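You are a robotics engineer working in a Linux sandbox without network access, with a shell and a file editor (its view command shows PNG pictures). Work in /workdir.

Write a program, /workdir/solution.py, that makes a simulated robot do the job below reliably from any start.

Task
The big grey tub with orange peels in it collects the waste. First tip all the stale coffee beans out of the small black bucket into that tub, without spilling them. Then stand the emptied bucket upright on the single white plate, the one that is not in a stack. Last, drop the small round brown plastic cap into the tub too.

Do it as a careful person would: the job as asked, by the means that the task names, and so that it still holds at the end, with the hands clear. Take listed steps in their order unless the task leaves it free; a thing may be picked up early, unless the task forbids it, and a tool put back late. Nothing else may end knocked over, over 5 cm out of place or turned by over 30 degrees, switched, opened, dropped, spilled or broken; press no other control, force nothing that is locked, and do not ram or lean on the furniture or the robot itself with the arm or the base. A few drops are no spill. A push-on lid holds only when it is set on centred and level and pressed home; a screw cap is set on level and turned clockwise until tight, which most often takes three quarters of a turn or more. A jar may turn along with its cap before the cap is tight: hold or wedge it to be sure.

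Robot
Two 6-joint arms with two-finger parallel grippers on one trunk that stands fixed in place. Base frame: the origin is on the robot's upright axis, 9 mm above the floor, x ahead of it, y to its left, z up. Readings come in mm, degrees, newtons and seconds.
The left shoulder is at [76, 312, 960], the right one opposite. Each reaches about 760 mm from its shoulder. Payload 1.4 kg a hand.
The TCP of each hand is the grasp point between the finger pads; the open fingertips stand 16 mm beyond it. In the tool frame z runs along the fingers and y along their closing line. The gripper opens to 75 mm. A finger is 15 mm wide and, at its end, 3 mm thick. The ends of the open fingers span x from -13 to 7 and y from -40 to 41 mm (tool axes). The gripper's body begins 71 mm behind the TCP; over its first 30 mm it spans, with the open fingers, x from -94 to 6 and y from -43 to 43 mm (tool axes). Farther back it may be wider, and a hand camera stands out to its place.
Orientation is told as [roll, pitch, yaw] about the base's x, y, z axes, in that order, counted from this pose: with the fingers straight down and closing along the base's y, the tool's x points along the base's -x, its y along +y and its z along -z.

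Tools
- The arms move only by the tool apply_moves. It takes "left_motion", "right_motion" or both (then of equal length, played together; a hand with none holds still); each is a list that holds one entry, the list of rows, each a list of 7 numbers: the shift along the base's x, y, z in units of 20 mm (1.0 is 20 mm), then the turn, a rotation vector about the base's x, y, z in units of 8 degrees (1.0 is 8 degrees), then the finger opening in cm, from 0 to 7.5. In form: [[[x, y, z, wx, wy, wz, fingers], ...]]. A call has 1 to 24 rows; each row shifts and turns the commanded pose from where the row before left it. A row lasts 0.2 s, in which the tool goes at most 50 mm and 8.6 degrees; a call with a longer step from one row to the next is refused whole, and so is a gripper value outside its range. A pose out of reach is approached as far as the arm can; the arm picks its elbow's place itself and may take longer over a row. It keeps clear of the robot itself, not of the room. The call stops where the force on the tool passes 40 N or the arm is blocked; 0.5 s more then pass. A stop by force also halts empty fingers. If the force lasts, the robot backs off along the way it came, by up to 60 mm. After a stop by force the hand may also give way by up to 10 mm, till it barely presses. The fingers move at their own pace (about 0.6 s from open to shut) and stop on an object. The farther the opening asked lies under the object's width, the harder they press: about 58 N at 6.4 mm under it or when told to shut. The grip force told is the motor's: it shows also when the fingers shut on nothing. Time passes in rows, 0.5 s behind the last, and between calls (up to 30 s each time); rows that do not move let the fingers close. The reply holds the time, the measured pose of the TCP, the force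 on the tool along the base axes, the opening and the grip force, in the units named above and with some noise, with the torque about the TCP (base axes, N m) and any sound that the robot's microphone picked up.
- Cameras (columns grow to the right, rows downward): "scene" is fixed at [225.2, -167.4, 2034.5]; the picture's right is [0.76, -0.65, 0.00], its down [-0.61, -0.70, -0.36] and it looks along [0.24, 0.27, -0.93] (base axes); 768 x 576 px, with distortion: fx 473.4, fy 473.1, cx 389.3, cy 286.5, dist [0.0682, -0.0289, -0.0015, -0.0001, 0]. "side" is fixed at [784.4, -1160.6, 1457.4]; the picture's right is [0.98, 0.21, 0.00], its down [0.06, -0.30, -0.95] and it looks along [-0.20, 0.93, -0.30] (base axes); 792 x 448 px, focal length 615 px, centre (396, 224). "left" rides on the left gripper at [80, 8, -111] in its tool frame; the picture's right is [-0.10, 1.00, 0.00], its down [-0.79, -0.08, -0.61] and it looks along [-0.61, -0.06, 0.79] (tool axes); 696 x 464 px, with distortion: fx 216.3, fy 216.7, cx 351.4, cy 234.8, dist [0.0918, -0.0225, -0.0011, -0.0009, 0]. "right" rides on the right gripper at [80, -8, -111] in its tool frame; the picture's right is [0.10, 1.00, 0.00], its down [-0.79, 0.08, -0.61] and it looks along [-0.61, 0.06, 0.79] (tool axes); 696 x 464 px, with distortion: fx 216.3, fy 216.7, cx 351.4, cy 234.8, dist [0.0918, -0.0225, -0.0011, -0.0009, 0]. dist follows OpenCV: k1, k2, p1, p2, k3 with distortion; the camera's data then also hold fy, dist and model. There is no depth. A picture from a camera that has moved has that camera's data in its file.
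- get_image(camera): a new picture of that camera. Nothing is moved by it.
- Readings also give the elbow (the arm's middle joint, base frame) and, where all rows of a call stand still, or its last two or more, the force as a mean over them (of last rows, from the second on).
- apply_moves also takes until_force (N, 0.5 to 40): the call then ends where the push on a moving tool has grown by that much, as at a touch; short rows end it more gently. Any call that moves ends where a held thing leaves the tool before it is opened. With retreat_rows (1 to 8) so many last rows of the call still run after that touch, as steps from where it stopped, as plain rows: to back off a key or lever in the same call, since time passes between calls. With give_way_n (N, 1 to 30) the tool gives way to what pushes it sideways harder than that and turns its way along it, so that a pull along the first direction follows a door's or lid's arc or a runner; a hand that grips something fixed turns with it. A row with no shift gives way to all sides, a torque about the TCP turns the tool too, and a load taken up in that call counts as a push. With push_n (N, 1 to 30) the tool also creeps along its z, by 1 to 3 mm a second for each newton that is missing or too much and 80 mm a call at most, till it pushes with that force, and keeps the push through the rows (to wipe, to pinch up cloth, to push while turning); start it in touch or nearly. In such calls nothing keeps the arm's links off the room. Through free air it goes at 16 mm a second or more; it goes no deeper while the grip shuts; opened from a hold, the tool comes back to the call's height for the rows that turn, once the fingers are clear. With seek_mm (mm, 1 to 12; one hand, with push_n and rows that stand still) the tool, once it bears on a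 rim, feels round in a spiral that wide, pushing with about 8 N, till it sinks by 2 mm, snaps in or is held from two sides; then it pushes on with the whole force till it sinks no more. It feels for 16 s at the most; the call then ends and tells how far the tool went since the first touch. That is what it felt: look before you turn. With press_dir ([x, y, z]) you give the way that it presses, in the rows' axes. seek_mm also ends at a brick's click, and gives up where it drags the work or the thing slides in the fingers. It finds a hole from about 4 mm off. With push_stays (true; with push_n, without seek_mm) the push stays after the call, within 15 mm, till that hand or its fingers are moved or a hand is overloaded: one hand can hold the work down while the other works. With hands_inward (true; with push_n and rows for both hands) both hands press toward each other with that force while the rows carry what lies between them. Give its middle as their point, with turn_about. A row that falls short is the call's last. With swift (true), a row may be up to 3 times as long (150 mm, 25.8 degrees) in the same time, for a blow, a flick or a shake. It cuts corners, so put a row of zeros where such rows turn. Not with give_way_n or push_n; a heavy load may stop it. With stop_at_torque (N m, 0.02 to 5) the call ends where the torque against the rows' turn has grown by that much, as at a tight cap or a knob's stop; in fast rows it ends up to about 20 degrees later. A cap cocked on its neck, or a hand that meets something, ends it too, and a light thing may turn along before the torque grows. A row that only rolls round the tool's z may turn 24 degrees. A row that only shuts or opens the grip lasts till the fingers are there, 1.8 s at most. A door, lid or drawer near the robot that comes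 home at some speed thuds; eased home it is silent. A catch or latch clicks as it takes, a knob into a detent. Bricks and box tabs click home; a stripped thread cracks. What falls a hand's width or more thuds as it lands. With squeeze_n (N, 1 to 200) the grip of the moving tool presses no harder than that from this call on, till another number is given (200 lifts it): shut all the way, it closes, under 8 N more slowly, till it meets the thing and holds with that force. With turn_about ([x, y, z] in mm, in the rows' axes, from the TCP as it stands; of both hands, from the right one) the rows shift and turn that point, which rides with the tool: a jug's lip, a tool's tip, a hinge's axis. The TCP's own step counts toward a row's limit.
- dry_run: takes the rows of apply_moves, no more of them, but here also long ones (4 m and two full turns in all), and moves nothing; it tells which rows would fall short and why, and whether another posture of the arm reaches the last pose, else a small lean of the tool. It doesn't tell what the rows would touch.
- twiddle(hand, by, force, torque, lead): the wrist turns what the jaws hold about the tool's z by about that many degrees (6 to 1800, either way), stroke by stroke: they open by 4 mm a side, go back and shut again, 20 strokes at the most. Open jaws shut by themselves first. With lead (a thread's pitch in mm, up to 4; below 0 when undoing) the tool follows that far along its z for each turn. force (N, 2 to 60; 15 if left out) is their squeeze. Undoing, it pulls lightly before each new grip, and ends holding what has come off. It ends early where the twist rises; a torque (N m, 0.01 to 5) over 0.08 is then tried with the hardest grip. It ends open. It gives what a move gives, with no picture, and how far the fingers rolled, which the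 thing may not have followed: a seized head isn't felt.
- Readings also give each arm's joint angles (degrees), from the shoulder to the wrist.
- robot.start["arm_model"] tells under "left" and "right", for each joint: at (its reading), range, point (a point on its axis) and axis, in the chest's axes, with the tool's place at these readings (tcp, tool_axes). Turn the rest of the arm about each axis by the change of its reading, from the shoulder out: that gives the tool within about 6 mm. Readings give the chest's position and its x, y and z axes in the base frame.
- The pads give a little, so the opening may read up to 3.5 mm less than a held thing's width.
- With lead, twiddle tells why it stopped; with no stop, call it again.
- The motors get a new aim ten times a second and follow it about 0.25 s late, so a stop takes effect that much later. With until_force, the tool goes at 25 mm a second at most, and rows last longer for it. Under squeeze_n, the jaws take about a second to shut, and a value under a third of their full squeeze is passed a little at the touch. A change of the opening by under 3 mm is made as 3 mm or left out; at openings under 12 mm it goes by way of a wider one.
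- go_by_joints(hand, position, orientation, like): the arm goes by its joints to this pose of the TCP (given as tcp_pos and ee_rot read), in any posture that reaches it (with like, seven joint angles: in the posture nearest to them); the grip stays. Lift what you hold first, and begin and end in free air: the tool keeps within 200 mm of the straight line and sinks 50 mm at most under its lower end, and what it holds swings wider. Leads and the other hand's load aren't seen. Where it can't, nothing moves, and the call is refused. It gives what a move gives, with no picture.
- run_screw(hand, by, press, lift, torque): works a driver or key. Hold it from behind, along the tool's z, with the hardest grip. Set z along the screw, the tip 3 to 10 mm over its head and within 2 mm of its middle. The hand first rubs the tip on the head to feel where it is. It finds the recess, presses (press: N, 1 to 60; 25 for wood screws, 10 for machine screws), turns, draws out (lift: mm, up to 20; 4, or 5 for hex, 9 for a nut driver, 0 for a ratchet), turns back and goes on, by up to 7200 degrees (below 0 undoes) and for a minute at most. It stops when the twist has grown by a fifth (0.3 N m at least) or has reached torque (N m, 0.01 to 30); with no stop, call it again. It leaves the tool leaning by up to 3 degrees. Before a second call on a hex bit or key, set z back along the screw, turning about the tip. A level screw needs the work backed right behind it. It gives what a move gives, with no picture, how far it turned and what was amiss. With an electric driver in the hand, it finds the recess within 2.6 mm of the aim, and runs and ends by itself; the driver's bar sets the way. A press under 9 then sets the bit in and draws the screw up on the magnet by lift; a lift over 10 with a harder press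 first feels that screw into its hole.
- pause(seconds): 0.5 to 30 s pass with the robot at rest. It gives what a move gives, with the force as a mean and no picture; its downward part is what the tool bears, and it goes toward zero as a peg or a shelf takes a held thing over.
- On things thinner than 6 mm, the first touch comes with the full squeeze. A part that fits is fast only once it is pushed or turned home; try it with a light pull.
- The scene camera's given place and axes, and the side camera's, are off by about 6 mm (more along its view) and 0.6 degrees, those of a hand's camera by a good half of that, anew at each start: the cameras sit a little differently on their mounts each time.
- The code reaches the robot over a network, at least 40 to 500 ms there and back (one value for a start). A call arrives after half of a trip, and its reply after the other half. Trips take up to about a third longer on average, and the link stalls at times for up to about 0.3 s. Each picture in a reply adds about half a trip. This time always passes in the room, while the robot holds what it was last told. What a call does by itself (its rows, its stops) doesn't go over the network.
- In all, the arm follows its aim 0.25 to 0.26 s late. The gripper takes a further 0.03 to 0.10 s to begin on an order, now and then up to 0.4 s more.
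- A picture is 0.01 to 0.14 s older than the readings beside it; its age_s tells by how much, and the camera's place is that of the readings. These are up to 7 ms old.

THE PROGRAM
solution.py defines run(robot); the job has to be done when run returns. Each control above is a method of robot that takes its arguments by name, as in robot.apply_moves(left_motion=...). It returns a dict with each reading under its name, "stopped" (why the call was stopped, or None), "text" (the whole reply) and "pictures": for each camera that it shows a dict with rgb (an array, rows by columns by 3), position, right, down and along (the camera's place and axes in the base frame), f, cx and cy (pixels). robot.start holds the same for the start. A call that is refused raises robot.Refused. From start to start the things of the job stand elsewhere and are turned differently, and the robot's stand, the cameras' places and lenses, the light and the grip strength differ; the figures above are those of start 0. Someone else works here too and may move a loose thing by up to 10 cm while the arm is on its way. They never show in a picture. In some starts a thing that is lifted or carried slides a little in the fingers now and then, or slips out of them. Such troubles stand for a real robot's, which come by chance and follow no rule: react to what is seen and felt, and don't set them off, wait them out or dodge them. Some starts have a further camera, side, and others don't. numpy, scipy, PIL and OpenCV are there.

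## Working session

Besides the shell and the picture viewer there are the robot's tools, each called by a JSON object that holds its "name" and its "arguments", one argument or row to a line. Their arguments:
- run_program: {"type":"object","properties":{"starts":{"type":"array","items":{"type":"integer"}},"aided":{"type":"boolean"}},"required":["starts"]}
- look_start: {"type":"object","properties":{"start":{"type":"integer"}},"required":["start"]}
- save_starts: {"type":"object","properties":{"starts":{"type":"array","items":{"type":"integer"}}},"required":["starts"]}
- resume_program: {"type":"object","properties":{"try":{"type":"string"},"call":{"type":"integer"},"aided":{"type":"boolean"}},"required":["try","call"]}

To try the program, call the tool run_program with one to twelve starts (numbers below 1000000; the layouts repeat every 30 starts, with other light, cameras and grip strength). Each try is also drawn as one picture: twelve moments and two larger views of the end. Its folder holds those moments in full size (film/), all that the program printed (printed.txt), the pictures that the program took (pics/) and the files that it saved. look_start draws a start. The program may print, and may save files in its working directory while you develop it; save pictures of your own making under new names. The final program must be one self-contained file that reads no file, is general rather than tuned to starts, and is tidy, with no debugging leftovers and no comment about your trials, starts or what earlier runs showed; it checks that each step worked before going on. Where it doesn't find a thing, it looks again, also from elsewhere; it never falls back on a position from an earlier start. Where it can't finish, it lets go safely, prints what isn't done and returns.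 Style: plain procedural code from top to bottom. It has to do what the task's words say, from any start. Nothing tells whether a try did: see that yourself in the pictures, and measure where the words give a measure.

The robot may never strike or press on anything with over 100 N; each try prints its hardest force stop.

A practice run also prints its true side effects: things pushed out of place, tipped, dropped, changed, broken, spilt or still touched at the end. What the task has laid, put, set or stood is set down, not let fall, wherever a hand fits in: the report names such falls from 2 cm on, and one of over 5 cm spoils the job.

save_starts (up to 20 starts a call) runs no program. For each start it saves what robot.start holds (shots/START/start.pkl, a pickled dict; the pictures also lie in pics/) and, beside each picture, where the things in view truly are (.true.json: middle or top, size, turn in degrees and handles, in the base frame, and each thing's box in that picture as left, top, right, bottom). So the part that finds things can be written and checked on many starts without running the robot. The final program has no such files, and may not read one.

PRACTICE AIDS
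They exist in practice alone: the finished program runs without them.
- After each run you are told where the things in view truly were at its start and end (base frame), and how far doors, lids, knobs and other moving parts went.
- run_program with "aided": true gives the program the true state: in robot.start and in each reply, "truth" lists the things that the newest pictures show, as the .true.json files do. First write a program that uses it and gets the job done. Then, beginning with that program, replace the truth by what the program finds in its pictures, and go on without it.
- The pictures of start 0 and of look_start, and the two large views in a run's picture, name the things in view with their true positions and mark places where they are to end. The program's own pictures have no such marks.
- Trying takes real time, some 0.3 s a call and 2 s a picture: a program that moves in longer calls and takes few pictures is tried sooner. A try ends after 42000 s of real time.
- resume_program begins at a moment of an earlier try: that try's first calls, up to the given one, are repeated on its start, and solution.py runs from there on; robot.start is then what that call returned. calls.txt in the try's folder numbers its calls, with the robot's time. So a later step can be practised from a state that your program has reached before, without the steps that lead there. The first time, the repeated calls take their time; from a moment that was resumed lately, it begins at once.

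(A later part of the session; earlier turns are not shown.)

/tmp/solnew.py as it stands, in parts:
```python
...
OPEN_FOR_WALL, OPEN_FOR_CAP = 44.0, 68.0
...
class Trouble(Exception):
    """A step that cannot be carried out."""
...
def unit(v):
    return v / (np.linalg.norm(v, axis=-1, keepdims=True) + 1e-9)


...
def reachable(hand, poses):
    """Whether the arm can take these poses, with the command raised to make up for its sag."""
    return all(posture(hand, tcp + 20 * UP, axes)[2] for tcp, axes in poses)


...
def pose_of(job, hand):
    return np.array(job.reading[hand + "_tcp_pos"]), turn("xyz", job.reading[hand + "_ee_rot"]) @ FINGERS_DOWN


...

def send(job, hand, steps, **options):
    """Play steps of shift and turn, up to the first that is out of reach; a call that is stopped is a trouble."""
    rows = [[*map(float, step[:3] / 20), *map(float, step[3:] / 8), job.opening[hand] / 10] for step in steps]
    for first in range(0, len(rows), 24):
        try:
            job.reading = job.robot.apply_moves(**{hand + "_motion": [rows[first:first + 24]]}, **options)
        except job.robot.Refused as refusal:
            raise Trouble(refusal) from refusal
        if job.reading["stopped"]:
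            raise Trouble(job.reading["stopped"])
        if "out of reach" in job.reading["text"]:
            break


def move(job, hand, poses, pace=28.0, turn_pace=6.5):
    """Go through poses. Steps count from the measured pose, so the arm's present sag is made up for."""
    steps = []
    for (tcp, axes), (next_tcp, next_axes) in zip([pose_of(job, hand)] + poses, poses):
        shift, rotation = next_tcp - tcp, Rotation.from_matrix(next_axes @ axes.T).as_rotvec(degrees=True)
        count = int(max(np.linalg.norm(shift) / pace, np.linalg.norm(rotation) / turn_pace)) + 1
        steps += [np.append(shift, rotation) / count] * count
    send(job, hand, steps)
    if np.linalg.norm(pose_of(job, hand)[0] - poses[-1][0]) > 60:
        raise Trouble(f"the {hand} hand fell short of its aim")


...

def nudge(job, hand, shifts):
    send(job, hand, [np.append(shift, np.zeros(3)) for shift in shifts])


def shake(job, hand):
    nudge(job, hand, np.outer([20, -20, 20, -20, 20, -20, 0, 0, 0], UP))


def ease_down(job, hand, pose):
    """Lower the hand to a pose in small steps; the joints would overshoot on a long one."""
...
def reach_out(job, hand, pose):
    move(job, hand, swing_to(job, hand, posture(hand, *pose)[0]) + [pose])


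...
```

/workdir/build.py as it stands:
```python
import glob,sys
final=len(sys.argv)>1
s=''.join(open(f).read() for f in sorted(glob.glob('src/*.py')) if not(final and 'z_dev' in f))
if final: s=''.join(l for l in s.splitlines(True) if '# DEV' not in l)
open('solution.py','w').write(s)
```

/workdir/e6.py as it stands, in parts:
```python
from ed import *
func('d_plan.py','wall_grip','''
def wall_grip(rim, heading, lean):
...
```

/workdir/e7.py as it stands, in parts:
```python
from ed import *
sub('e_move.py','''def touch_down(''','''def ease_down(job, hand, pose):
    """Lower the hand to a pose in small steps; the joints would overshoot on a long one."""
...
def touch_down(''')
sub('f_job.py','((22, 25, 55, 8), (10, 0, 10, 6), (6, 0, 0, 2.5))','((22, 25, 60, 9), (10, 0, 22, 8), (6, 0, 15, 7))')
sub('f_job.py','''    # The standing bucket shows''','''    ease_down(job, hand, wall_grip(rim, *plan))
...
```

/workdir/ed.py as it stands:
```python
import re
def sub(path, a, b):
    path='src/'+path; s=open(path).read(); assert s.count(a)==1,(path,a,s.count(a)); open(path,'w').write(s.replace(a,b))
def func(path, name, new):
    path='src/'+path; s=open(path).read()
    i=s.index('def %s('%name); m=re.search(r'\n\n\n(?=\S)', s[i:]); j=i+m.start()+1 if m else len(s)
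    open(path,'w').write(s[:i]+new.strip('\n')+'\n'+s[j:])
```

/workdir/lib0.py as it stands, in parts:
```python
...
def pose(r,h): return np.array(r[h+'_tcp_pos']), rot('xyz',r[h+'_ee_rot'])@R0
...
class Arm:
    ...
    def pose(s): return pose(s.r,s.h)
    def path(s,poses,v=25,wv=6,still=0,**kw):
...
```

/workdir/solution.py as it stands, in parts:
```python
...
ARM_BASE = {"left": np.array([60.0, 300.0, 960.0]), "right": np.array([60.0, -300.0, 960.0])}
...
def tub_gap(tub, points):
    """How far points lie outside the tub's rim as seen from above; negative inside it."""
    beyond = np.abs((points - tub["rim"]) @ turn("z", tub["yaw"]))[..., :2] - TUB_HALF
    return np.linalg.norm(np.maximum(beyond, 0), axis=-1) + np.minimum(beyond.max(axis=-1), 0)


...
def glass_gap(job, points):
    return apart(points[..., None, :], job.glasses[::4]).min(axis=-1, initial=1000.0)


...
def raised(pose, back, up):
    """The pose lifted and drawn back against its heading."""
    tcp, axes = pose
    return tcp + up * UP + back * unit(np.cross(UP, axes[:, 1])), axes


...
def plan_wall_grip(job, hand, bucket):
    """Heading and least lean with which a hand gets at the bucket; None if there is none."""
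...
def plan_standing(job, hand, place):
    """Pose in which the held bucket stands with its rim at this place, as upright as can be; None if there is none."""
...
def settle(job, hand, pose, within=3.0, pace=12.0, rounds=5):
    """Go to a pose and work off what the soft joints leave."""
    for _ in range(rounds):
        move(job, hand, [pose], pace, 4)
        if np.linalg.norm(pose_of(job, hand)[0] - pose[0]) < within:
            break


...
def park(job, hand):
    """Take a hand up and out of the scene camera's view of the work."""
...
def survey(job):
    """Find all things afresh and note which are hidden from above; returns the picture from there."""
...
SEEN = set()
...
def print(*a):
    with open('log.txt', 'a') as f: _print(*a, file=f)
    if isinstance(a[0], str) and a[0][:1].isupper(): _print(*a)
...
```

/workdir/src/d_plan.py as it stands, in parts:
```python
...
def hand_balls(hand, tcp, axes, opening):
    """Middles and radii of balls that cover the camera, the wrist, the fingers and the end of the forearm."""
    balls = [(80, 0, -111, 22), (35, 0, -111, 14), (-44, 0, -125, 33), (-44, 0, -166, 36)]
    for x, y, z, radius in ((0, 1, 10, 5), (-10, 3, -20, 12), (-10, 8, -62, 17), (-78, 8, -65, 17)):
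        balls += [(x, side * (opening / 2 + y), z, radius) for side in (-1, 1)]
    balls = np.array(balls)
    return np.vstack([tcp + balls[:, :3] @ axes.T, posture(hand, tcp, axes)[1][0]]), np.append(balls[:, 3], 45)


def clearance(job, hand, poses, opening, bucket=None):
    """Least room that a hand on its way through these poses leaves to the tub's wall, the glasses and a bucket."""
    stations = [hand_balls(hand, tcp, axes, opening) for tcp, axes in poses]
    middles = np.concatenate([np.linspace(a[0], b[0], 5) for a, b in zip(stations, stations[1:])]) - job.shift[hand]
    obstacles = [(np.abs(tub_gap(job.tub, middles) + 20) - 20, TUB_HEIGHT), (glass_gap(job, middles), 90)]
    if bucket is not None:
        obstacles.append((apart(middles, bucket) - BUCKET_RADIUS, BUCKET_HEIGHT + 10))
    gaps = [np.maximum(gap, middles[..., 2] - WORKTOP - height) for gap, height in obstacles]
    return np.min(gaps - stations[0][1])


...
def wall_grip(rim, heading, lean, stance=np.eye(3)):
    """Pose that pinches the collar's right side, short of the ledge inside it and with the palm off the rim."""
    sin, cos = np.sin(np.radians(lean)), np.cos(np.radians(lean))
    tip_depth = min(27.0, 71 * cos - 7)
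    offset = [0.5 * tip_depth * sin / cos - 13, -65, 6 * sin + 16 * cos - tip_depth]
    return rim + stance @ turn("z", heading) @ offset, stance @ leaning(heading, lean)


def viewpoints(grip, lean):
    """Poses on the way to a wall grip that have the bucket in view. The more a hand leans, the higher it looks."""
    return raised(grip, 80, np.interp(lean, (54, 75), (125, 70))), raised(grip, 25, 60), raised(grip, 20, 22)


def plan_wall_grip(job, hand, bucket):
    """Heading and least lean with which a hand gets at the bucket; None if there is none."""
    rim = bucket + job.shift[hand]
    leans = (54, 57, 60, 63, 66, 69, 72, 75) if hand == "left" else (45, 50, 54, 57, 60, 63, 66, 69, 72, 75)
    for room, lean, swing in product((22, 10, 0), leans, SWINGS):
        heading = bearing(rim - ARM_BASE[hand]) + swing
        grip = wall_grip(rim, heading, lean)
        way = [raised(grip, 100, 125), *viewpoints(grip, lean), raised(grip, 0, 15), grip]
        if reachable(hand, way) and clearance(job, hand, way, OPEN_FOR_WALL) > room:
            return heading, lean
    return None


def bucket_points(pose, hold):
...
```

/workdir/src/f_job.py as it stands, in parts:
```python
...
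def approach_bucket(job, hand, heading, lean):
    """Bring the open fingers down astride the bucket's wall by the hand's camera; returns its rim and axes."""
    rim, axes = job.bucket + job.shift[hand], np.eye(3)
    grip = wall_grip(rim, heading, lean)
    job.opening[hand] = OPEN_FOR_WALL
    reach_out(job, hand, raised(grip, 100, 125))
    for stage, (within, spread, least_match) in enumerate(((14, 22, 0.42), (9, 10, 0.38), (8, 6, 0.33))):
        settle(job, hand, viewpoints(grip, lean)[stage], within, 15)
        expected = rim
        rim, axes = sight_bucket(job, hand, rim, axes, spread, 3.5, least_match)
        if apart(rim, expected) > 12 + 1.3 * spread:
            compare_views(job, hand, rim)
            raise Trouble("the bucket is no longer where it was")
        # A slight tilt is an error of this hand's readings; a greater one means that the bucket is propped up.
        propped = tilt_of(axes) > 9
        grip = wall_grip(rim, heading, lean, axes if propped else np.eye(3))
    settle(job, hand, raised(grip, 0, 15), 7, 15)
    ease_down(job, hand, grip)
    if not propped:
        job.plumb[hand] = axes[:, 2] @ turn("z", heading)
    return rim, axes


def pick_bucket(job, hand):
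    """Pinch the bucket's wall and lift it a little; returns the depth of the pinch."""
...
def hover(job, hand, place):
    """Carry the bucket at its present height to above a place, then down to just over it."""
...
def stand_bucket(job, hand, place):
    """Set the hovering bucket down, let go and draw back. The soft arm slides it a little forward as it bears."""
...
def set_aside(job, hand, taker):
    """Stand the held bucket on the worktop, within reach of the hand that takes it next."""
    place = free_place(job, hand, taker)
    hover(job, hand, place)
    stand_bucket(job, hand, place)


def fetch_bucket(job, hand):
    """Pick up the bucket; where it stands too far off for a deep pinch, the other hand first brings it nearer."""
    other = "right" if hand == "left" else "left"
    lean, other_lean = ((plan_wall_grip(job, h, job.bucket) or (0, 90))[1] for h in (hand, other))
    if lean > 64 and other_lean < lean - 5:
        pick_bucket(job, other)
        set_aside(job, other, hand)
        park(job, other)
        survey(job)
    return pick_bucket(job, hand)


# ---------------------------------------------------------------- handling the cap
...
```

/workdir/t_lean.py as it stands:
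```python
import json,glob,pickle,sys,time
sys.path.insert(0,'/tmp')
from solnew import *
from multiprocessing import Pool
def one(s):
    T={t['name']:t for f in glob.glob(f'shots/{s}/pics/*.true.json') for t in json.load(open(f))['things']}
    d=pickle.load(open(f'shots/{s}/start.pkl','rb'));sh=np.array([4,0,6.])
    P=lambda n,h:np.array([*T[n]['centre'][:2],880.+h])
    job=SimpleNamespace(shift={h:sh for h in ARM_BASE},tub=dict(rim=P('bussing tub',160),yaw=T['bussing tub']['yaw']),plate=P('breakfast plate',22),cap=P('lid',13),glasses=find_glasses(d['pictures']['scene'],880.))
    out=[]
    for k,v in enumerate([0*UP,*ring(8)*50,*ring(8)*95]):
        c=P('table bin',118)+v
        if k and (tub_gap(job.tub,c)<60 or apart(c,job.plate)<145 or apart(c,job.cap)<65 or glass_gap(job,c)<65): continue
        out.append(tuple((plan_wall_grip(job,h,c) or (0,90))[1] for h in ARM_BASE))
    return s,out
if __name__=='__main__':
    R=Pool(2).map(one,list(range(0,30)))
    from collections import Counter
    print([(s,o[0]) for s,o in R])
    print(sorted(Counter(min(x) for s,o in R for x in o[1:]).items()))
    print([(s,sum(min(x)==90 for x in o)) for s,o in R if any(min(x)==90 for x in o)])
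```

View /workdir/runs/035_start731009/film.png

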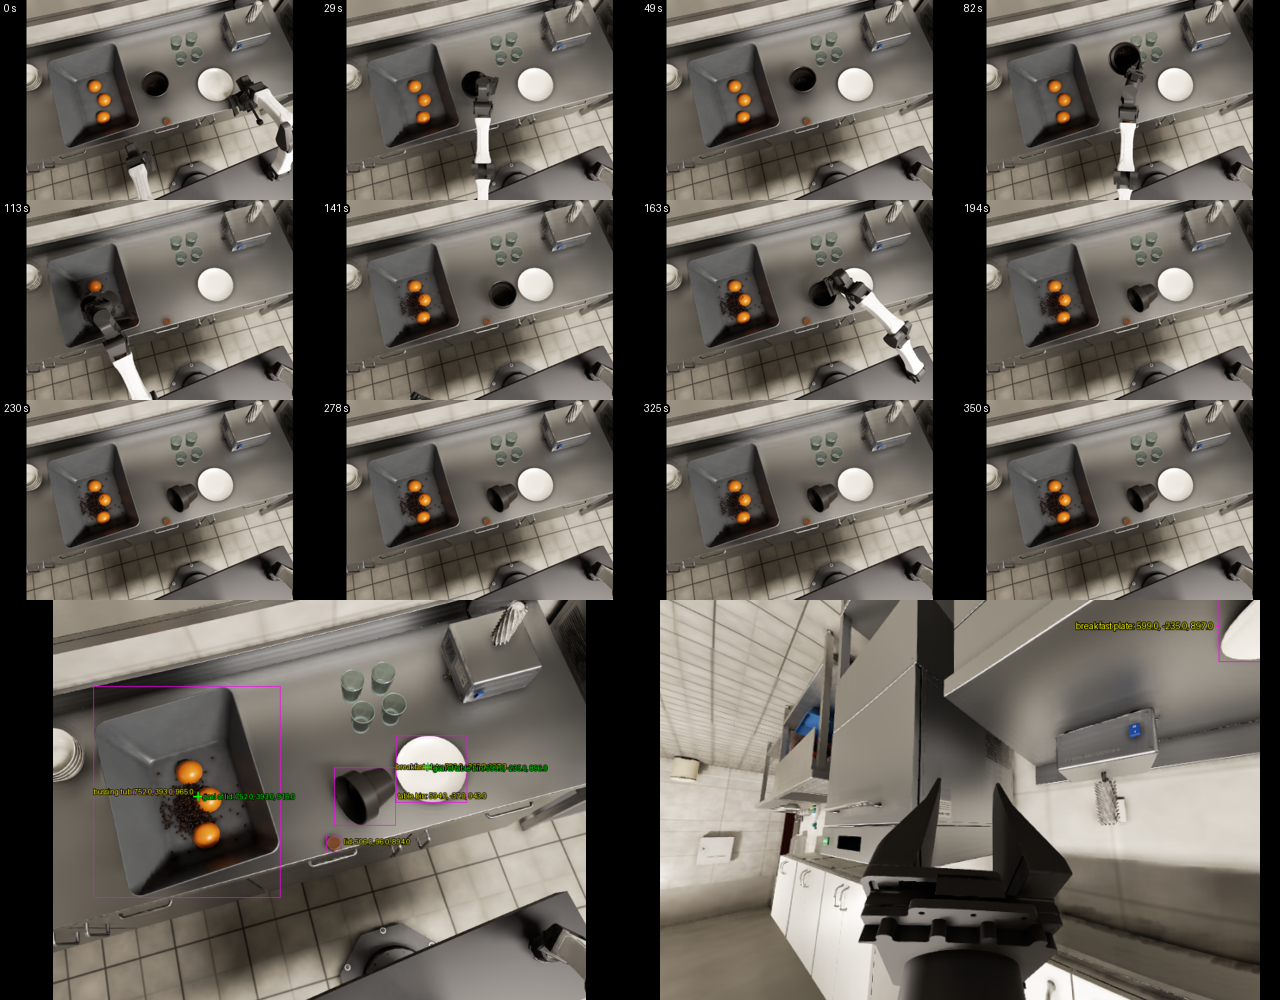

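```bash
cd /workdir && python3 - <<'E'
from ed import *
sub('f_job.py','''    settle(job, hand, raised(grip, 0, 15), 7, 15)
    ease_down''','''    for up in (23, 15):
        settle(job, hand, raised(grip, 0, up), 7, 15)
    ease_down''')
func('f_job.py','fetch_bucket','''def fetch_bucket(job, hand):
    """Pick up the bucket; where it stands too far off for a deep pinch, it is first brought nearer."""
    other = "right" if hand == "left" else "left"
    lean, other_lean = ((plan_wall_grip(job, h, job.bucket) or (0, 90))[1] for h in (hand, other))
    bringer = other if other_lean < lean - 5 else hand
    if lean > (64 if bringer == other else 67):
        pick_bucket(job, bringer)
        set_aside(job, bringer, hand)
        park(job, bringer)
        survey(job)
    return pick_bucket(job, hand)
''')
E
cat > hack_far.txt <<'E'

_fetch_bucket = fetch_bucket
def fetch_bucket(job, hand):
    if 'moved' not in SEEN:
        SEEN.add('moved')
        least = lambda p: min(((plan_wall_grip(job, h, p) or (0, 90))[1], h) for h in ARM_BASE)
        h = least(job.bucket)[1]
        pick_bucket(job, h)
        c = [job.bucket + [dx, dy, 0] for dx in range(0, 101, 6) for dy in (0, -20, -40)]
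        c = [p for p in c if tub_gap(job.tub, p) > 80 and glass_gap(job, p) > 80 and plan_standing(job, h, p) is not None]
        place = max(c, key=lambda p: least(p)[0] % 90)
        print('Test place', place, least(place))
        hover(job, h, place); stand_bucket(job, h, place); park(job, h); survey(job)
    return _fetch_bucket(job, hand)
E
python3 build.py && cat hack_far.txt >> solution.py; grep -n "!!\|Setback\|^plan\|^tilt" runs/024_start232/log.txt | head -8 | cut -c1-150;  grep -A8 "!!" runs/024_start232/log.txt | cut -c1-150 | head -12
```

```text
11:plan left (np.float64(-40.95876926156064), 63)
41:  !! 46.1 heard thud
42:  !! 46.1 stopped in row 10 (left hand) the held thing left the tool; the commanded pose is now the measured one
44:Setback: stopped in row 10 (left hand): the held thing left the tool; the commanded pose is now the measured one
59:plan left (np.float64(-44.48639197398613), 54)
65:Setback: the left hand does not see the bucket where it should be
79:plan left (np.float64(-43.95292666278621), 54)
85:Setback: the left hand does not see the bucket where it should be
  !! 46.1 heard thud
  !! 46.1 stopped in row 10 (left hand) the held thing left the tool; the commanded pose is now the measured one
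  snd 46.1 ['heard: thud']
Setback: stopped in row 10 (left hand): the held thing left the tool; the commanded pose is now the measured one
  fingers left 44.0 44.2 0.1 [ 623.5  -71.4 1208.9]
  mv 54.5 left [ 239.4  513.2 1158.6] err [-0.6 -1.3 -1.4] [ 0.1  0.4 -0.1] F [-1.8, -0.8, -4.6] w 44.2 [-50 -21  89  64  90   0]
  pic scene ([676.0, -39.0, 930.0], 75, [825.0, 1035.0]) ([542.0, -13.0, 881.0], 0, [872.0, 890.0])
found tub {'rim': array([ 761.,  269., 1040.]), 'yaw': np.float64(-6.0)} [('fit', 0.67), ('tub', 0.75)]
found bucket None [('tub', 0.75), ('bucket', 0.37)]
found plate [ 560. -188.  902.] [('bucket', 0.37), ('plate', 0.96)]
```

{"name": "run_program", "arguments": {
  "starts": [29,3,25,22],
  "aided": true
}}

```text
start 29: the program ran to its end; ended at 357 s after 201 calls; force stops 0; side effects: none; picture: runs/036_start29/film.png
truly, at the start (base frame, mm): table bin middle [694.0, 87.0, 947.0], turned 86.0 degrees; bussing tub middle [752.0, 393.0, 968.0], turned 177.0 degrees; breakfast plate middle [599.0, -235.0, 900.0], turned 42.0 degrees; lid middle [506.0, 96.0, 897.0], turned 83.0 degrees; clean bench fourth drawer middle [608.0, -464.0, 756.0], slid to 0.0 (shut 0.0, open 350.0); squeezed orange peel middle [657.0, 408.0, 907.0], turned -103.0 degrees; glass polisher switch middle [737.0, -439.0, 947.0], turned to -11.0 degrees (shut -11.0, open 11.0); water-spotted glass middle [790.0, -198.0, 932.0], turned 83.0 degrees; clean bench third drawer middle [672.0, 82.0, 756.0], slid to 0.0 (shut 0.0, open 350.0); juice glass middle [801.0, -108.0, 932.0], turned 83.0 degrees; squeezed orange peel middle [750.0, 373.0, 907.0], turned -143.0 degrees
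truly, at the end (base frame, mm): table bin middle [596.0, -232.0, 956.0], turned 35.0 degrees; bussing tub middle [752.0, 393.0, 968.0], turned 177.0 degrees; breakfast plate middle [599.0, -235.0, 900.0], turned 42.0 degrees; lid middle [761.0, 488.0, 907.0], turned 153.0 degrees
truly, parts that move: clean bench fourth drawer slides from 0 (shut) to 350 (open) mm: 0 at the start, 0 to 0 on the way, 0 at the end; glass polisher switch turns from -11 (shut) to 11 (open) degrees: -11 at the start, -11 to -11 on the way, -11 at the end; clean bench third drawer slides from 0 (shut) to 350 (open) mm: 0 at the start, 0 to 0 on the way, 0 at the end; dishwasher switch turns from -11 (shut) to 11 (open) degrees: -11 at the start, -11 to -11 on the way, -11 at the end; polisher brush turns from 0 (shut) to 360 (open) degrees: 0 at the start, 0 to 0 on the way, 0 at the end
Test place [730.  46. 998.] (75, 'left')
Done.

start 3: the program ran to its end; ended at 319 s after 187 calls; force stops 0; side effects: none; picture: runs/036_start3/film.png
truly, at the start (base frame, mm): table bin middle [660.0, 77.0, 941.0], turned -166.0 degrees; bussing tub middle [631.0, 360.0, 962.0], turned -176.0 degrees; breakfast plate middle [601.0, -175.0, 894.0], turned -176.0 degrees; lid middle [471.0, 59.0, 891.0], turned 94.0 degrees; squeezed orange peel middle [536.0, 364.0, 900.0], turned -96.0 degrees; clean bench fourth drawer middle [623.0, -513.0, 749.0], slid to 0.0 (shut 0.0, open 350.0); squeezed orange peel middle [632.0, 340.0, 900.0], turned -136.0 degrees; clean bench second drawer middle [549.0, 584.0, 749.0], slid to 0.0 (shut 0.0, open 350.0)
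truly, at the end (base frame, mm): table bin middle [593.0, -174.0, 949.0], turned 167.0 degrees; bussing tub middle [631.0, 360.0, 962.0], turned -176.0 degrees; breakfast plate middle [601.0, -175.0, 894.0], turned -176.0 degrees; lid middle [665.0, 364.0, 911.0], turned 135.0 degrees; squeezed orange peel middle [536.0, 364.0, 900.0], turned -96.0 degrees
truly, parts that move: clean bench fourth drawer slides from 0 (shut) to 350 (open) mm: 0 at the start, 0 to 0 on the way, 0 at the end; clean bench second drawer slides from 0 (shut) to 350 (open) mm: 0 at the start, 0 to 0 on the way, 0 at the end; clean bench third drawer slides from 0 (shut) to 350 (open) mm: 0 at the start, 0 to 0 on the way, 0 at the end; glass polisher switch turns from -11 (shut) to 11 (open) degrees: -11 at the start, -11 to -11 on the way, -11 at the end; polisher brush turns from 0 (shut) to 360 (open) degrees: 0 at the start, 0 to 0 on the way, 0 at the end; eighth double wall unit light button slides from 0 (shut) to 2 (open) mm: -0 at the start, -0 to -0 on the way, -0 at the end
Test place [718.  52. 998.] (75, 'left')
Done.

start 25: the program ran to its end; ended at 362 s after 199 calls; force stops 0; side effects: none; picture: runs/036_start25/film.png
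truly, at the start (base frame, mm): table bin middle [663.0, 12.0, 931.0], turned -86.0 degrees; bussing tub middle [584.0, 342.0, 952.0], turned -170.0 degrees; breakfast plate middle [498.0, -260.0, 884.0], turned 61.0 degrees; lid middle [505.0, 22.0, 881.0], turned 91.0 degrees; squeezed orange peel middle [489.0, 335.0, 891.0], turned -90.0 degrees; clean bench fourth drawer middle [595.0, -522.0, 740.0], slid to 0.0 (shut 0.0, open 350.0); squeezed orange peel middle [588.0, 323.0, 891.0], turned -130.0 degrees; water-spotted glass middle [740.0, -233.0, 917.0], turned 91.0 degrees
truly, at the end (base frame, mm): table bin middle [501.0, -256.0, 940.0], turned -142.0 degrees; bussing tub middle [584.0, 342.0, 952.0], turned -170.0 degrees; breakfast plate middle [498.0, -260.0, 884.0], turned 61.0 degrees; lid middle [588.0, 357.0, 907.0], turned 109.0 degrees; squeezed orange peel middle [489.0, 335.0, 891.0], turned -90.0 degrees
truly, parts that move: clean bench fourth drawer slides from 0 (shut) to 350 (open) mm: 0 at the start, 0 to 0 on the way, 0 at the end; clean bench third drawer slides from 0 (shut) to 350 (open) mm: 0 at the start, 0 to 0 on the way, 0 at the end; glass polisher switch turns from -11 (shut) to 11 (open) degrees: -11 at the start, -11 to -11 on the way, -11 at the end; polisher brush turns from 0 (shut) to 360 (open) degrees: 0 at the start, 0 to 0 on the way, 0 at the end
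Test place [710.   8. 998.] (75, 'left')
Done.

start 22: the program ran to its end; ended at 208 s after 102 calls; force stops 0; side effects: table bin tipped; picture: runs/036_start22/film.png
truly, at the start (base frame, mm): table bin middle [665.0, -13.0, 945.0], turned 173.0 degrees; bussing tub middle [754.0, 254.0, 966.0], turned 173.0 degrees; breakfast plate middle [556.0, -211.0, 898.0], turned 64.0 degrees; lid middle [542.0, -13.0, 895.0], turned 83.0 degrees; clean bench third drawer middle [644.0, -109.0, 753.0], slid to 0.0 (shut 0.0, open 350.0); squeezed orange peel middle [661.0, 275.0, 905.0], turned -107.0 degrees; water-spotted glass middle [763.0, -389.0, 930.0], turned 83.0 degrees; juice glass middle [773.0, -299.0, 930.0], turned 83.0 degrees; clean bench fourth drawer middle [581.0, -656.0, 753.0], slid to 0.0 (shut 0.0, open 350.0); clean bench second drawer middle [708.0, 437.0, 753.0], slid to 0.0 (shut 0.0, open 350.0)
truly, at the end (base frame, mm): table bin middle [536.0, 72.0, 944.0], turned 130.0 degrees; bussing tub middle [786.0, 267.0, 966.0], turned 170.0 degrees; breakfast plate middle [556.0, -211.0, 898.0], turned 64.0 degrees; lid middle [542.0, -13.0, 895.0], turned 83.0 degrees
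truly, parts that move: clean bench third drawer slides from 0 (shut) to 350 (open) mm: 0 at the start, 0 to 0 on the way, 0 at the end; clean bench fourth drawer slides from 0 (shut) to 350 (open) mm: 0 at the start, 0 to 0 on the way, 0 at the end; clean bench second drawer slides from 0 (shut) to 350 (open) mm: 0 at the start, 0 to 0 on the way, 0 at the end
Test place [714. -14. 998.] (75, 'right')
Setback: the left hand fell short of its aim
Setback: the left hand fell short of its aim
Setback: the bucket is no longer where it was
Setback: the left hand fell short of its aim
Setback: the bucket is not to be seen
Setback: the bucket is not to be seen
Setback: the bucket is not to be seen
Not done: the beans are not in the tub; the bucket is not on the plate; the cap is not in the tub
```

```bash
cd /workdir && grep -v "^found \(plate\|cap\)\|ease\|   down" runs/036_start22/log.txt | sed 's/(\[542.*//' | awk '/plan left/{f=1} f' | head -62 | cut -c1-165
```

```text
plan left (np.float64(-40.99637725058897), 75)
  mv 78.9 left [ 593.3   -0.3 1121.7] err [-2.8  4.6  0.1] [-0.2  0.4  0.6] F [-8.1, 4.7, -5.3] w 43.9 [26 28 67 10 76 -4]
  mv 80.5 left [ 611.9  -16.2 1122.7] err [ 0.7  1.8 56.1] [-3.2 -6.  -0.1] F [-4.2, 3.0, 8.7] w 43.9 [26 31 69 -2 76 -4]
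  mv 81.9 left [ 608.6  -37.8 1110.1] err [ -2.6 -19.8  43.5] [-3.9 -5.3 -2.2] F [-7.1, 0.1, 12.0] w 43.9 [28 33 68 -3 75 -3]
  mv 83.3 left [ 611.5  -40.2 1103. ] err [  0.3 -22.2  36.4] [-4.7 -3.4 -1.7] F [-9.1, -3.6, 16.3] w 43.9 [28 35 67 -2 75 -1]
  mv 84.5 left [ 636.8    4.5 1010.1] err [ 25.6  22.5 -56.5] [5.1 2.2 2.6] F [0.2, 0.3, 7.1] w 43.9 [24 40 70  0 78 -7]
Setback: the left hand fell short of its aim
  mv 86.3 left [ 569.9   54.2 1025.5] err [-20.   12.4 -84.5] [ 5.7 12.5  1.4] F [2.8, -1.4, -0.6] w 43.9 [23 27 76 21 78 -8]
Setback: the left hand fell short of its aim
  mv 87.9 left [ 529.5   85.4 1107.6] err [-0.1  0.5 -2.4] [0.4 0.3 0.3] F [0.8, -1.6, -2.7] w 43.9 [21 18 70 37 76 -9]
  mv 93.3 left [ 236.9  515.  1164.5] err [-3.1  0.5  4.5] [ 0.2  0.2 -0.3] F [-0.1, -3.5, -4.8] w 43.9 [-51 -21  88  65  89  -1]
  pic scene ([634.0, 41.0, 944.0], 75, [839.0, 1050.0]) 
found tub {'rim': array([ 788.,  266., 1040.]), 'yaw': np.float64(-9.0)} [('cap', 0.28), ('tub', 0.79)]
found bucket None [('tub', 0.79), ('bucket', 0.44)]
  pic scene ([634.0, 41.0, 944.0], 75, [839.0, 1050.0]) 
found bucket None [('cap', 0.29), ('bucket', 0.43)]
  mv 101.3 left [ 378.   156.  1163.7] err [0.8 3.9 3.7] [-0.4 -1.2  0.7] F [-3.4, 2.3, -5.9] w 43.9 [ 22  -2  70  69  82 -10]
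  pic left ([634.0, 41.0, 944.0], 75, [839.0, 1050.0]) 
  pic left ([634.0, 41.0, 944.0], 75, [839.0, 1050.0]) 
fit 7 bucket left [656.9  34.9 942.7] moved [-51.1  50.9 -55.3] tilt [-3.2 -0.2] match 0.42
fit 8 bucket left [646.5  37.  938.8] moved [-61.5  53.  -59.2] tilt [-12.5  -6.8] match 0.49
fit 9 bucket left [625.9  57.9 945.8] moved [-82.1  73.9 -52.2] tilt [-18.9   3.7] match 0.55
  mv 107.7 left [ 239.1  508.5 1157.3] err [-0.9 -6.  -2.7] [-0.9  0.7 -0.8] F [0.2, -2.1, -5.0] w 43.9 [-49 -21  89  65  90   0]
specks 232.0
plan left (np.float64(-38.16645233269895), 54)
  mv 114.1 left [ 509.2   72.  1110.7] err [-2.3  6.9  0.4] [-0.3  0.1  0.8] F [-6.6, 4.1, -6.0] w 43.9 [24 17 69 40 79 -8]
  mv 115.1 left [ 529.9   52.  1114.6] err [ 2.7 -0.7  4.3] [-0.6 -0.8 -0.5] F [-5.7, 3.2, -4.0] w 43.9 [25 24 60 42 79 -8]
  pic left ([634.0, 41.0, 944.0], 75, [839.0, 1050.0]) 
fit 10 bucket left [645.7  52.3 964.3] moved [ 19.8  -5.5 -33.7] tilt [ -5.6 -15.9] match 0.50
fit 11 bucket left [641.8  53.  964. ] moved [ 15.9  -4.9 -34. ] tilt [ -8.  -16.4] match 0.51
fit 12 bucket left [642.   52.9 963.9] moved [ 16.1  -4.9 -34.1] tilt [ -8.2 -16.3] match 0.51
  mv 119.8 left [ 600.3   15.  1022. ] err [ 7.6 -4.6 28.5] [-2.2 -3.9 -0.4] F [-0.5, 0.1, 2.8] w 43.9 [ 30  40  57  28  94 -18]
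  mv 120.7 left [ 602.7   14.2 1018.3] err [10.  -5.4 24.8] [-1.8 -4.4  0.1] F [1.4, 0.1, 5.2] w 44.3 [ 30  40  57  28  94 -18]
  mv 121.7 left [ 604.7   13.  1015.4] err [12.  -6.6 21.9] [-1.9 -4.3 -0.1] F [1.2, -0.5, 7.5] w 44.3 [ 30  41  57  27  94 -18]
  mv 122.8 left [ 606.7   12.2 1010.8] err [14.  -7.4 17.3] [-1.6 -4.1 -0.4] F [2.9, -1.0, 10.2] w 44.3 [ 30  42  56  28  94 -19]
  mv 123.8 left [ 606.8   11.7 1009. ] err [14.1 -7.9 15.5] [-1.7 -4.1 -0.4] F [0.5, 0.1, 9.3] w 44.3 [ 30  42  57  27  94 -19]
  pic left ([634.0, 42.0, 944.0], 75, [839.0, 1050.0]) 
fit 13 bucket left [646.2  50.4 988. ] moved [ 0.5 -2.  23.7] tilt [-14.5 -20.7] match 0.17
fit 14 bucket left [ 619.8    7.9 1004.2] moved [-25.9 -44.4  39.9] tilt [ -5.3 -18.3] match 0.19
fit 15 bucket left [593.7  38.  983.7] moved [-52.  -14.3  19.4] tilt [-33.7 -16.8] match 0.41
  pic scene ([634.0, 42.0, 944.0], 75, [839.0, 1050.0]) 
again [602. 188. 998.] [625.9  57.9 998. ] ('bucket', 0.41407275199890137) [-32.1 -19.9 -14.3]
Setback: the bucket is no longer where it was
  mv 128.0 left [ 531.    56.8 1015.9] err [-34.8  13.  -79.8] [ 6.4 13.1 -0.5] F [3.0, -2.3, 4.2] w 43.9 [ 30  32  63  45  93 -19]
Setback: the left hand fell short of its aim
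  mv 129.6 left [ 474.5  104.1 1059.5] err [-21.2  14.9 -36.2] [4.  8.4 1.3] F [0.1, -0.7, -1.0] w 43.9 [ 28  26  58  66  92 -19]
  mv 135.0 left [ 238.   515.1 1164.2] err [-2.   0.6  4.2] [ 0.2 -0.4  0.4] F [0.2, -3.2, -4.7] w 43.9 [-50 -21  88  64  90   0]
  pic scene ([536.0, 72.0, 944.0], 75, [839.0, 1050.0]) 
found tub {'rim': array([ 788.,  269., 1040.]), 'yaw': np.float64(-10.5)} [('bucket', 0.41), ('tub', 0.8)]
found bucket None [('tub', 0.8), ('bucket', 0.45)]
  pic scene ([536.0, 72.0, 944.0], 75, [839.0, 1050.0]) 
found bucket None [('cap', 0.28), ('bucket', 0.43)]
  mv 143.0 left [ 378.4  155.8 1162.2] err [1.2 3.7 2.2] [-0.2 -0.5  0.8] F [-4.9, 2.4, -6.9] w 43.9 [ 22  -1  69  70  82 -10]
  pic left ([536.0, 72.0, 944.0], 75, [839.0, 1050.0]) 
  pic left ([536.0, 72.0, 944.0], 75, [839.0, 1050.0]) 
fit 16 bucket left [510.4  95.  969.2] moved [-115.4   37.1  -28.8] tilt [-4.6  1. ] match 0.34
fit 17 bucket left [510.8  94.6 968.8] moved [-115.1   36.7  -29.2] tilt [-4.3  1.4] match 0.33
fit 18 bucket left [514.7  90.3 964.6] moved [-111.1   32.4  -33.4] tilt [-14.1  -0.4] match 0.37
  mv 149.3 left [ 238.9  510.3 1157. ] err [-1.1 -4.2 -3. ] [-0.8  0.3 -0.6] F [2.1, -2.4, 0.1] w 43.9 [-50 -21  89  65  90   0]
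found bucket None [('fit', 0.37), ('bucket', 0.44)]
  mv 153.3 right [ 390.1 -185.6 1162.7] err [ 1.2 -5.3  2.7] [ 0.1 -0.7 -0.8] F [-4.7, -0.5, -7.3] w 34.2 [17 -1 70 69 83 -8]
  pic right ([536.0, 72.0, 944.0], 75, [839.0, 1050.0]) 
```

View /workdir/runs/036_start22/film.png

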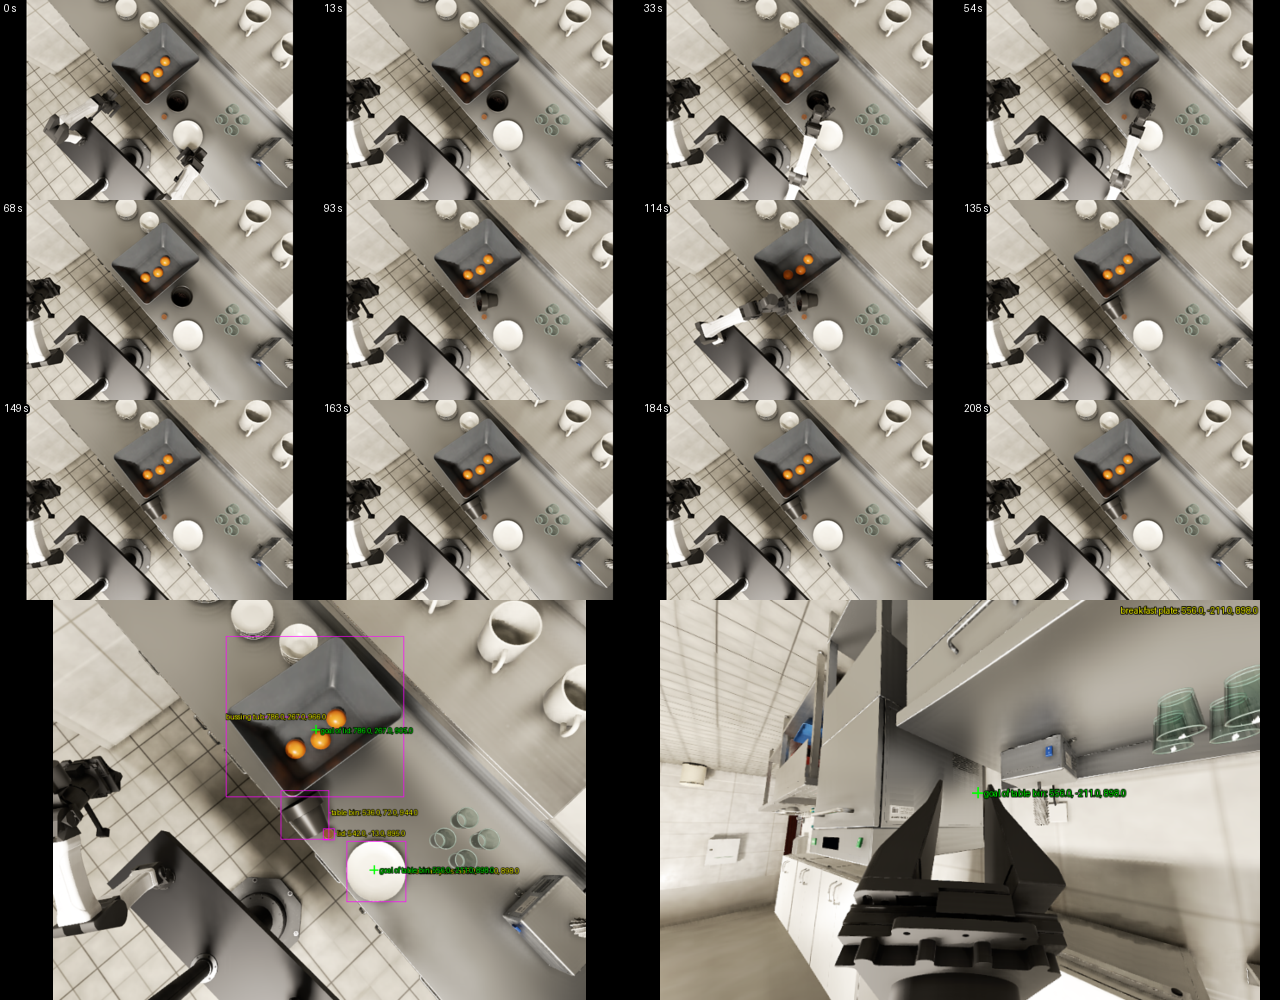

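```bash
cd /workdir && python3 - <<'E'
import glob,re,numpy as np
# summed misses of consecutive rounds at one aim
R=[]
for l in sorted(glob.glob('runs/0[23]*/log.txt')):
    aim=None
    for m in re.finditer(r'mv ([\d.]+) (\w+) \[(.*?)\] err \[(.*?)\]',open(l).read()):
        q,e=(np.array(m.group(i).split(),float) for i in (3,4))
        if aim is not None and np.linalg.norm(q-e-aim)<.3: s=s+e;n+=1
        else: s=e;n=1
        aim=q-e; R.append((round(float(np.linalg.norm(s))),n,l[5:-8],m.group(1)))
print(len(R),[r for r in sorted(R)[::-1] if r[2]!='036_start22'][:22])
E
python3 - <<'E'
from ed import *
func('d_plan.py','viewpoints','''def viewpoints(rim, heading, lean, stance=np.eye(3)):
    """Poses on the way to a wall grip. From high up, only a hand that leans little has the bucket in view."""
    extra = max(lean - 54, 0)
    grip = wall_grip(rim, heading, lean, stance)
    return raised(wall_grip(rim, heading, lean - extra), 80 + 3.5 * extra, 125), raised(grip, 25, 60), raised(grip, 20, 22)
''')
sub('d_plan.py','way = [raised(grip, 100, 125), *viewpoints(grip, lean), raised(grip, 0, 15), grip]','way = [*viewpoints(rim, heading, lean), raised(grip, 0, 15), grip]')
sub('d_plan.py','''    balls = [(80, 0, -111, 22), (35, 0, -111, 14), (-44, 0, -125, 33), (-44, 0, -166, 36)]
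''','''    balls = [(80, 8 if hand == "left" else -8, -111, 25), (35, 0, -111, 14), (-44, 0, -125, 33), (-44, 0, -166, 36)]
''')
sub('d_plan.py','np.linspace(a[0], b[0], 5)','np.linspace(a[0], b[0], 8)')
sub('f_job.py','''    grip = wall_grip(rim, heading, lean)
    job.opening[hand] = OPEN_FOR_WALL
    reach_out(job, hand, raised(grip, 100, 125))
    for stage, (within, spread, least_match) in enumerate(((14, 22, 0.42), (9, 10, 0.38), (8, 6, 0.33))):
        settle(job, hand, viewpoints(grip, lean)[stage], within, 15)
        expected = rim
''','''    job.opening[hand] = OPEN_FOR_WALL
    reach_out(job, hand, viewpoints(rim, heading, lean)[0])
    for stage, spread, least_match in ((1, 22, 0.42), (2, 10, 0.38), (3, 6, 0.33)):
        expected = rim
''')
sub('f_job.py','''        grip = wall_grip(rim, heading, lean, axes if propped else np.eye(3))
    for up in (23, 15):
        settle(job, hand, raised(grip, 0, up), 7, 15)
    ease_down(job, hand, grip)
''','''        way = wall_way(rim, heading, lean, axes if propped else np.eye(3))
        settle(job, hand, way[stage], 9, 15)
    settle(job, hand, way[-2], 7, 15)
    ease_down(job, hand, way[-1])
''')
sub('f_job.py','viewpoints(rim, heading, lean)[0]','wall_way(rim, heading, lean)[0]')
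func('d_plan.py','viewpoints','''def wall_way(rim, heading, lean, stance=np.eye(3)):
    """Poses down to a wall grip. The first three have the bucket in view, which from high up takes a small lean."""
    extra = max(lean - 54, 0)
    grip = wall_grip(rim, heading, lean, stance)
    return [raised(wall_grip(rim, heading, lean - extra), 80 + 3.5 * extra, 125),
            *(raised(grip, back, up) for back, up in ((27, 58), (20, 22), (2, 22), (0, 15), (0, 0)))]
''')
sub('d_plan.py','''        grip = wall_grip(rim, heading, lean)
        way = [*viewpoints(rim, heading, lean), raised(grip, 0, 15), grip]
''','''        way = wall_way(rim, heading, lean)
''')
E
python3 build.py final; cp solution.py /tmp/solnew.py; OMP_NUM_THREADS=1 python3 t_lean.py
```

```text
2124 [(103, 5, '023_start209', '77.4'), (96, 5, '023_start223', '174.1'), (94, 4, '023_start209', '76.5'), (89, 4, '023_start223', '173.0'), (82, 3, '023_start223', '171.8'), (79, 3, '023_start209', '75.6'), (70, 2, '023_start223', '170.5'), (57, 2, '023_start209', '74.7'), (48, 4, '024_start226', '79.8'), (48, 1, '023_start223', '168.9'), (46, 2, '036_start3', '93.8'), (44, 2, '035_start731009', '76.4'), (42, 3, '036_start3', '95.0'), (42, 3, '035_start731009', '77.6'), (40, 3, '036_start29', '42.8'), (40, 3, '024_start226', '78.8'), (38, 3, '023_start209', '46.7'), (38, 2, '023_start209', '45.7'), (35, 2, '036_start29', '41.6'), (33, 1, '024_start206', '61.2'), (33, 1, '023_start209', '73.6'), (32, 4, '024_start226', '86.1')]
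[(0, (54, 60)), (1, (54, 72)), (2, (75, 50)), (3, (57, 75)), (4, (54, 45)), (5, (54, 50)), (6, (57, 60)), (7, (63, 50)), (8, (69, 50)), (9, (54, 45)), (10, (54, 50)), (11, (54, 45)), (12, (60, 50)), (13, (54, 54)), (14, (54, 45)), (15, (60, 54)), (16, (54, 45)), (17, (54, 60)), (18, (75, 50)), (19, (75, 57)), (20, (72, 54)), (21, (54, 63)), (22, (69, 66)), (23, (54, 75)), (24, (54, 57)), (25, (66, 69)), (26, (57, 50)), (27, (54, 45)), (28, (54, 50)), (29, (66, 90))]
[(45, 128), (50, 47), (54, 74), (57, 20), (60, 22), (63, 13), (66, 11), (69, 15), (72, 14), (75, 8), (90, 17)]
[(1, 2), (3, 2), (6, 1), (19, 1), (20, 1), (22, 2), (25, 4), (29, 4)]
```

```bash
cd /workdir && grep -B1 -A5 "mv 73.6" runs/023_start209/log.txt | cut -c1-150; grep -B1 -A5 "mv 168.9" runs/023_start223/log.txt | cut -c1-150; python3 - <<'E'
import sys; sys.path.insert(0,'/tmp')
from solnew import *
for lean in (54,60,66,72,75):
    out=[]
    for sw in (-15,-25,-35):
      def far(f): return max(r for r in range(500,800,2) if reachable('left',[f(ARM_BASE['left']+[r,0,44])]))
      e=lean-54
      out.append([far(lambda c:raised(wall_grip(c,sw,54),80+k*e,125)) for k in (3.5,4.5)]+[far(lambda c:raised(wall_grip(c,sw,lean),*b)) for b in ((27,58),(25,50),(35,58),(2,22),(0,15))])
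    print(lean,out)
E
```

```text
  !! 73.6 right hand out of reach, approached as far as the arm can row 2 (row 2: the arm is stretched; short by 8.0 mm and 0.0 degrees)
  mv 73.6 right [ 670.4  -73.6 1058.1] err [-26.4   0.5  19.8] [-0.3  0.4 -0.2] F [-3.8, -1.3, -0.7] w 43.9 [ 25  58  19  42 113  12]
  !! 74.7 right hand out of reach, approached as far as the arm can row 2 (row 2: the arm is stretched; short by 12.0 mm and 0.0 degrees)
  mv 74.7 right [ 676.6  -74.6 1050.8] err [-20.2  -0.5  12.5] [-0.   0.3 -0.3] F [-2.9, 0.6, 0.3] w 43.9 [ 25  61  16  43 113  13]
  !! 75.6 right hand out of reach, approached as far as the arm can row 1 (row 1: the arm is stretched; short by 10.0 mm and 0.0 degrees)
  mv 75.6 right [ 677.4  -75.1 1048.8] err [-19.4  -1.   10.5] [-0.1  0.4 -0.3] F [-2.4, -0.6, 1.5] w 43.9 [ 25  61  16  43 113  13]
  !! 76.5 right hand out of reach, approached as far as the arm can row 1 (row 1: the arm is stretched; short by 9.0 mm and 0.0 degrees)
  !! 168.9 right hand out of reach, approached as far as the arm can row 1 (row 1: the arm can't take that pose from this posture; short by 7.0 mm and
  mv 168.9 right [ 592.3 -121.3 1079.1] err [-31.8  -5.4  35.3] [-0.1 -0.2  0.1] F [-1.1, -0.9, 0.1] w 44.0 [20 49 20 67 98  8]
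  !! 170.5 right hand out of reach, approached as far as the arm can row 3 (row 3: the arm can't take that pose from this posture; short by 13.0 mm an
  mv 170.5 right [ 606.9 -118.  1058.2] err [-17.2  -2.1  14.4] [-0.2  0.1 -0.1] F [-2.3, -2.1, 0.4] w 44.0 [20 53 18 66 98  8]
  !! 171.8 right hand out of reach, approached as far as the arm can row 2 (row 2: the arm can't take that pose from this posture; short by 11.0 mm an
  mv 171.8 right [ 612.8 -119.8 1048.4] err [-11.3  -3.9   4.6] [-0.3  0.4 -0.5] F [-2.0, 0.2, 0.3] w 44.0 [20 54 16 65 98  8]
  !! 173.0 right hand out of reach, approached as far as the arm can row 1 (row 1: the arm can't take that pose from this posture; short by 8.0 mm and
54 [[640, 640, 642, 646, 650, 640, 642], [636, 636, 644, 648, 650, 644, 646], [618, 618, 636, 640, 642, 640, 642]]
60 [[660, 666, 668, 672, 676, 664, 666], [654, 658, 668, 672, 676, 666, 668], [632, 636, 660, 664, 666, 662, 664]]
66 [[680, 692, 692, 694, 700, 686, 688], [672, 682, 692, 694, 700, 688, 690], [646, 654, 684, 686, 690, 684, 686]]
72 [[702, 718, 716, 718, 724, 708, 708], [688, 704, 716, 718, 722, 710, 712], [658, 670, 706, 710, 712, 704, 706]]
75 [[712, 732, 728, 730, 736, 718, 720], [698, 714, 726, 730, 734, 720, 722], [666, 678, 718, 720, 724, 716, 716]]
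```

```bash
cd /workdir && python3 - <<'E'
from ed import *
sub('d_plan.py','80 + 3.5 * extra, 125','85 + 5 * extra, 125')
func('e_move.py','settle','''def settle(job, hand, pose, within=3.0, pace=12.0):
    """Go to a pose and work off what the soft joints leave. A hand that is held up takes its pressure off again."""
    pressed = np.zeros(3)
    for _ in range(5):
        move(job, hand, [pose], pace, 4)
        miss = pose[0] - pose_of(job, hand)[0]
        if np.linalg.norm(miss) < within:
            break
        if not at_full_stretch(job):
            pressed += miss
        if np.linalg.norm(pressed) > 65:
            give_way(job, hand, pressed)
''')
sub('e_move.py','''    if np.linalg.norm(pose_of(job, hand)[0] - poses[-1][0]) > 60:
        raise Trouble(f"the {hand} hand fell short of its aim")
''','''    miss = poses[-1][0] - pose_of(job, hand)[0]
    if np.linalg.norm(miss) > 60:
        give_way(job, hand, miss)
''')
sub('e_move.py','''        if "out of reach" in job.reading["text"]:
            break
''','''        if at_full_stretch(job):
            break


def nudge(job, hand, shifts):
    send(job, hand, [np.append(shift, np.zeros(3)) for shift in shifts])


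def give_way(job, hand, excess):
    """Take back what was asked of a hand beyond the place at which it is held up, and end the step."""
    nudge(job, hand, [20 * unit(-excess)] * int(min(np.linalg.norm(excess), 120) / 20))
    raise Trouble(f"the {hand} hand is held up on its way")
''')
sub('e_move.py','''def nudge(job, hand, shifts):
    send(job, hand, [np.append(shift, np.zeros(3)) for shift in shifts])


def shake''','def shake')
sub('e_move.py','''def send(job''','''def at_full_stretch(job):
    return "out of reach" in job.reading["text"]


def send(job''')
sub('e_move.py',' A hand that is held up takes its pressure off again.','')
E
grep -n "rounds" src/*.py; python3 build.py final; cp solution.py /tmp/solnew.py; OMP_NUM_THREADS=1 python3 t_lean.py; OMP_NUM_THREADS=1 python3 t_capfar2.py | tail -c 600;  python3 build.py && cat hack_far.txt >> solution.py; grep -n "get_image" runs/036_start22/calls.txt | sed -n 5,9p
```

```text
[(0, (54, 60)), (1, (54, 69)), (2, (72, 50)), (3, (57, 75)), (4, (54, 45)), (5, (54, 50)), (6, (57, 57)), (7, (66, 50)), (8, (66, 50)), (9, (54, 45)), (10, (54, 50)), (11, (54, 45)), (12, (60, 45)), (13, (54, 54)), (14, (54, 45)), (15, (60, 50)), (16, (54, 45)), (17, (54, 57)), (18, (72, 50)), (19, (75, 57)), (20, (69, 54)), (21, (54, 63)), (22, (69, 63)), (23, (54, 75)), (24, (54, 57)), (25, (69, 66)), (26, (57, 50)), (27, (54, 45)), (28, (54, 45)), (29, (63, 90))]
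[(45, 133), (50, 51), (54, 68), (57, 24), (60, 19), (63, 15), (66, 11), (69, 14), (72, 10), (75, 15), (90, 9)]
[(1, 1), (3, 2), (6, 1), (19, 1), (22, 1), (25, 1), (29, 2)]
. -108.] 29 40 | 226 [369. -48.] [ 389. -106.] 33 35 | 227 [537. 118.] [517.  63.] 32 30 | 227 [473. 144.] [478.  64.] 24 20 | 228 [520.  49.] [503.  -6.] 38 35 | 228 [456.  75.] [441.  -6.] 23 25 | 228 [392.  49.] [411.  -9.] 23 20 | 230 [514.  22.] [496. -38.] 26 35 | 230 [450.  48.] [462. -37.] 28 30 | 231 [487. 119.] [467.  64.] 31 20 | 231 [423. 145.] [438.  64.] 23 20 | 232 [606.  51.] [584.  -8.] 32 45 | 232 [542.  77.] [547.  -5.] 32 40 | Counter({'ok': 434, 'relay': 98, 'ok0': 70, 'none': 3}) [('none', 23, [455, 230], 20), ('none', 203, [455, 230], 20), ('none', 233, [455, 230], 20)]
24:24 37.3 s get_image
28:28 41.1 s get_image
43:43 68.4 s get_image
53:53 93.3 s get_image
54:54 96.8 s get_image
```

```bash
cd /workdir && sed -i "s/;print(s,c.*end=' | ')//" t_capfar2.py && python3 build.py
```

```text
(no output)
```

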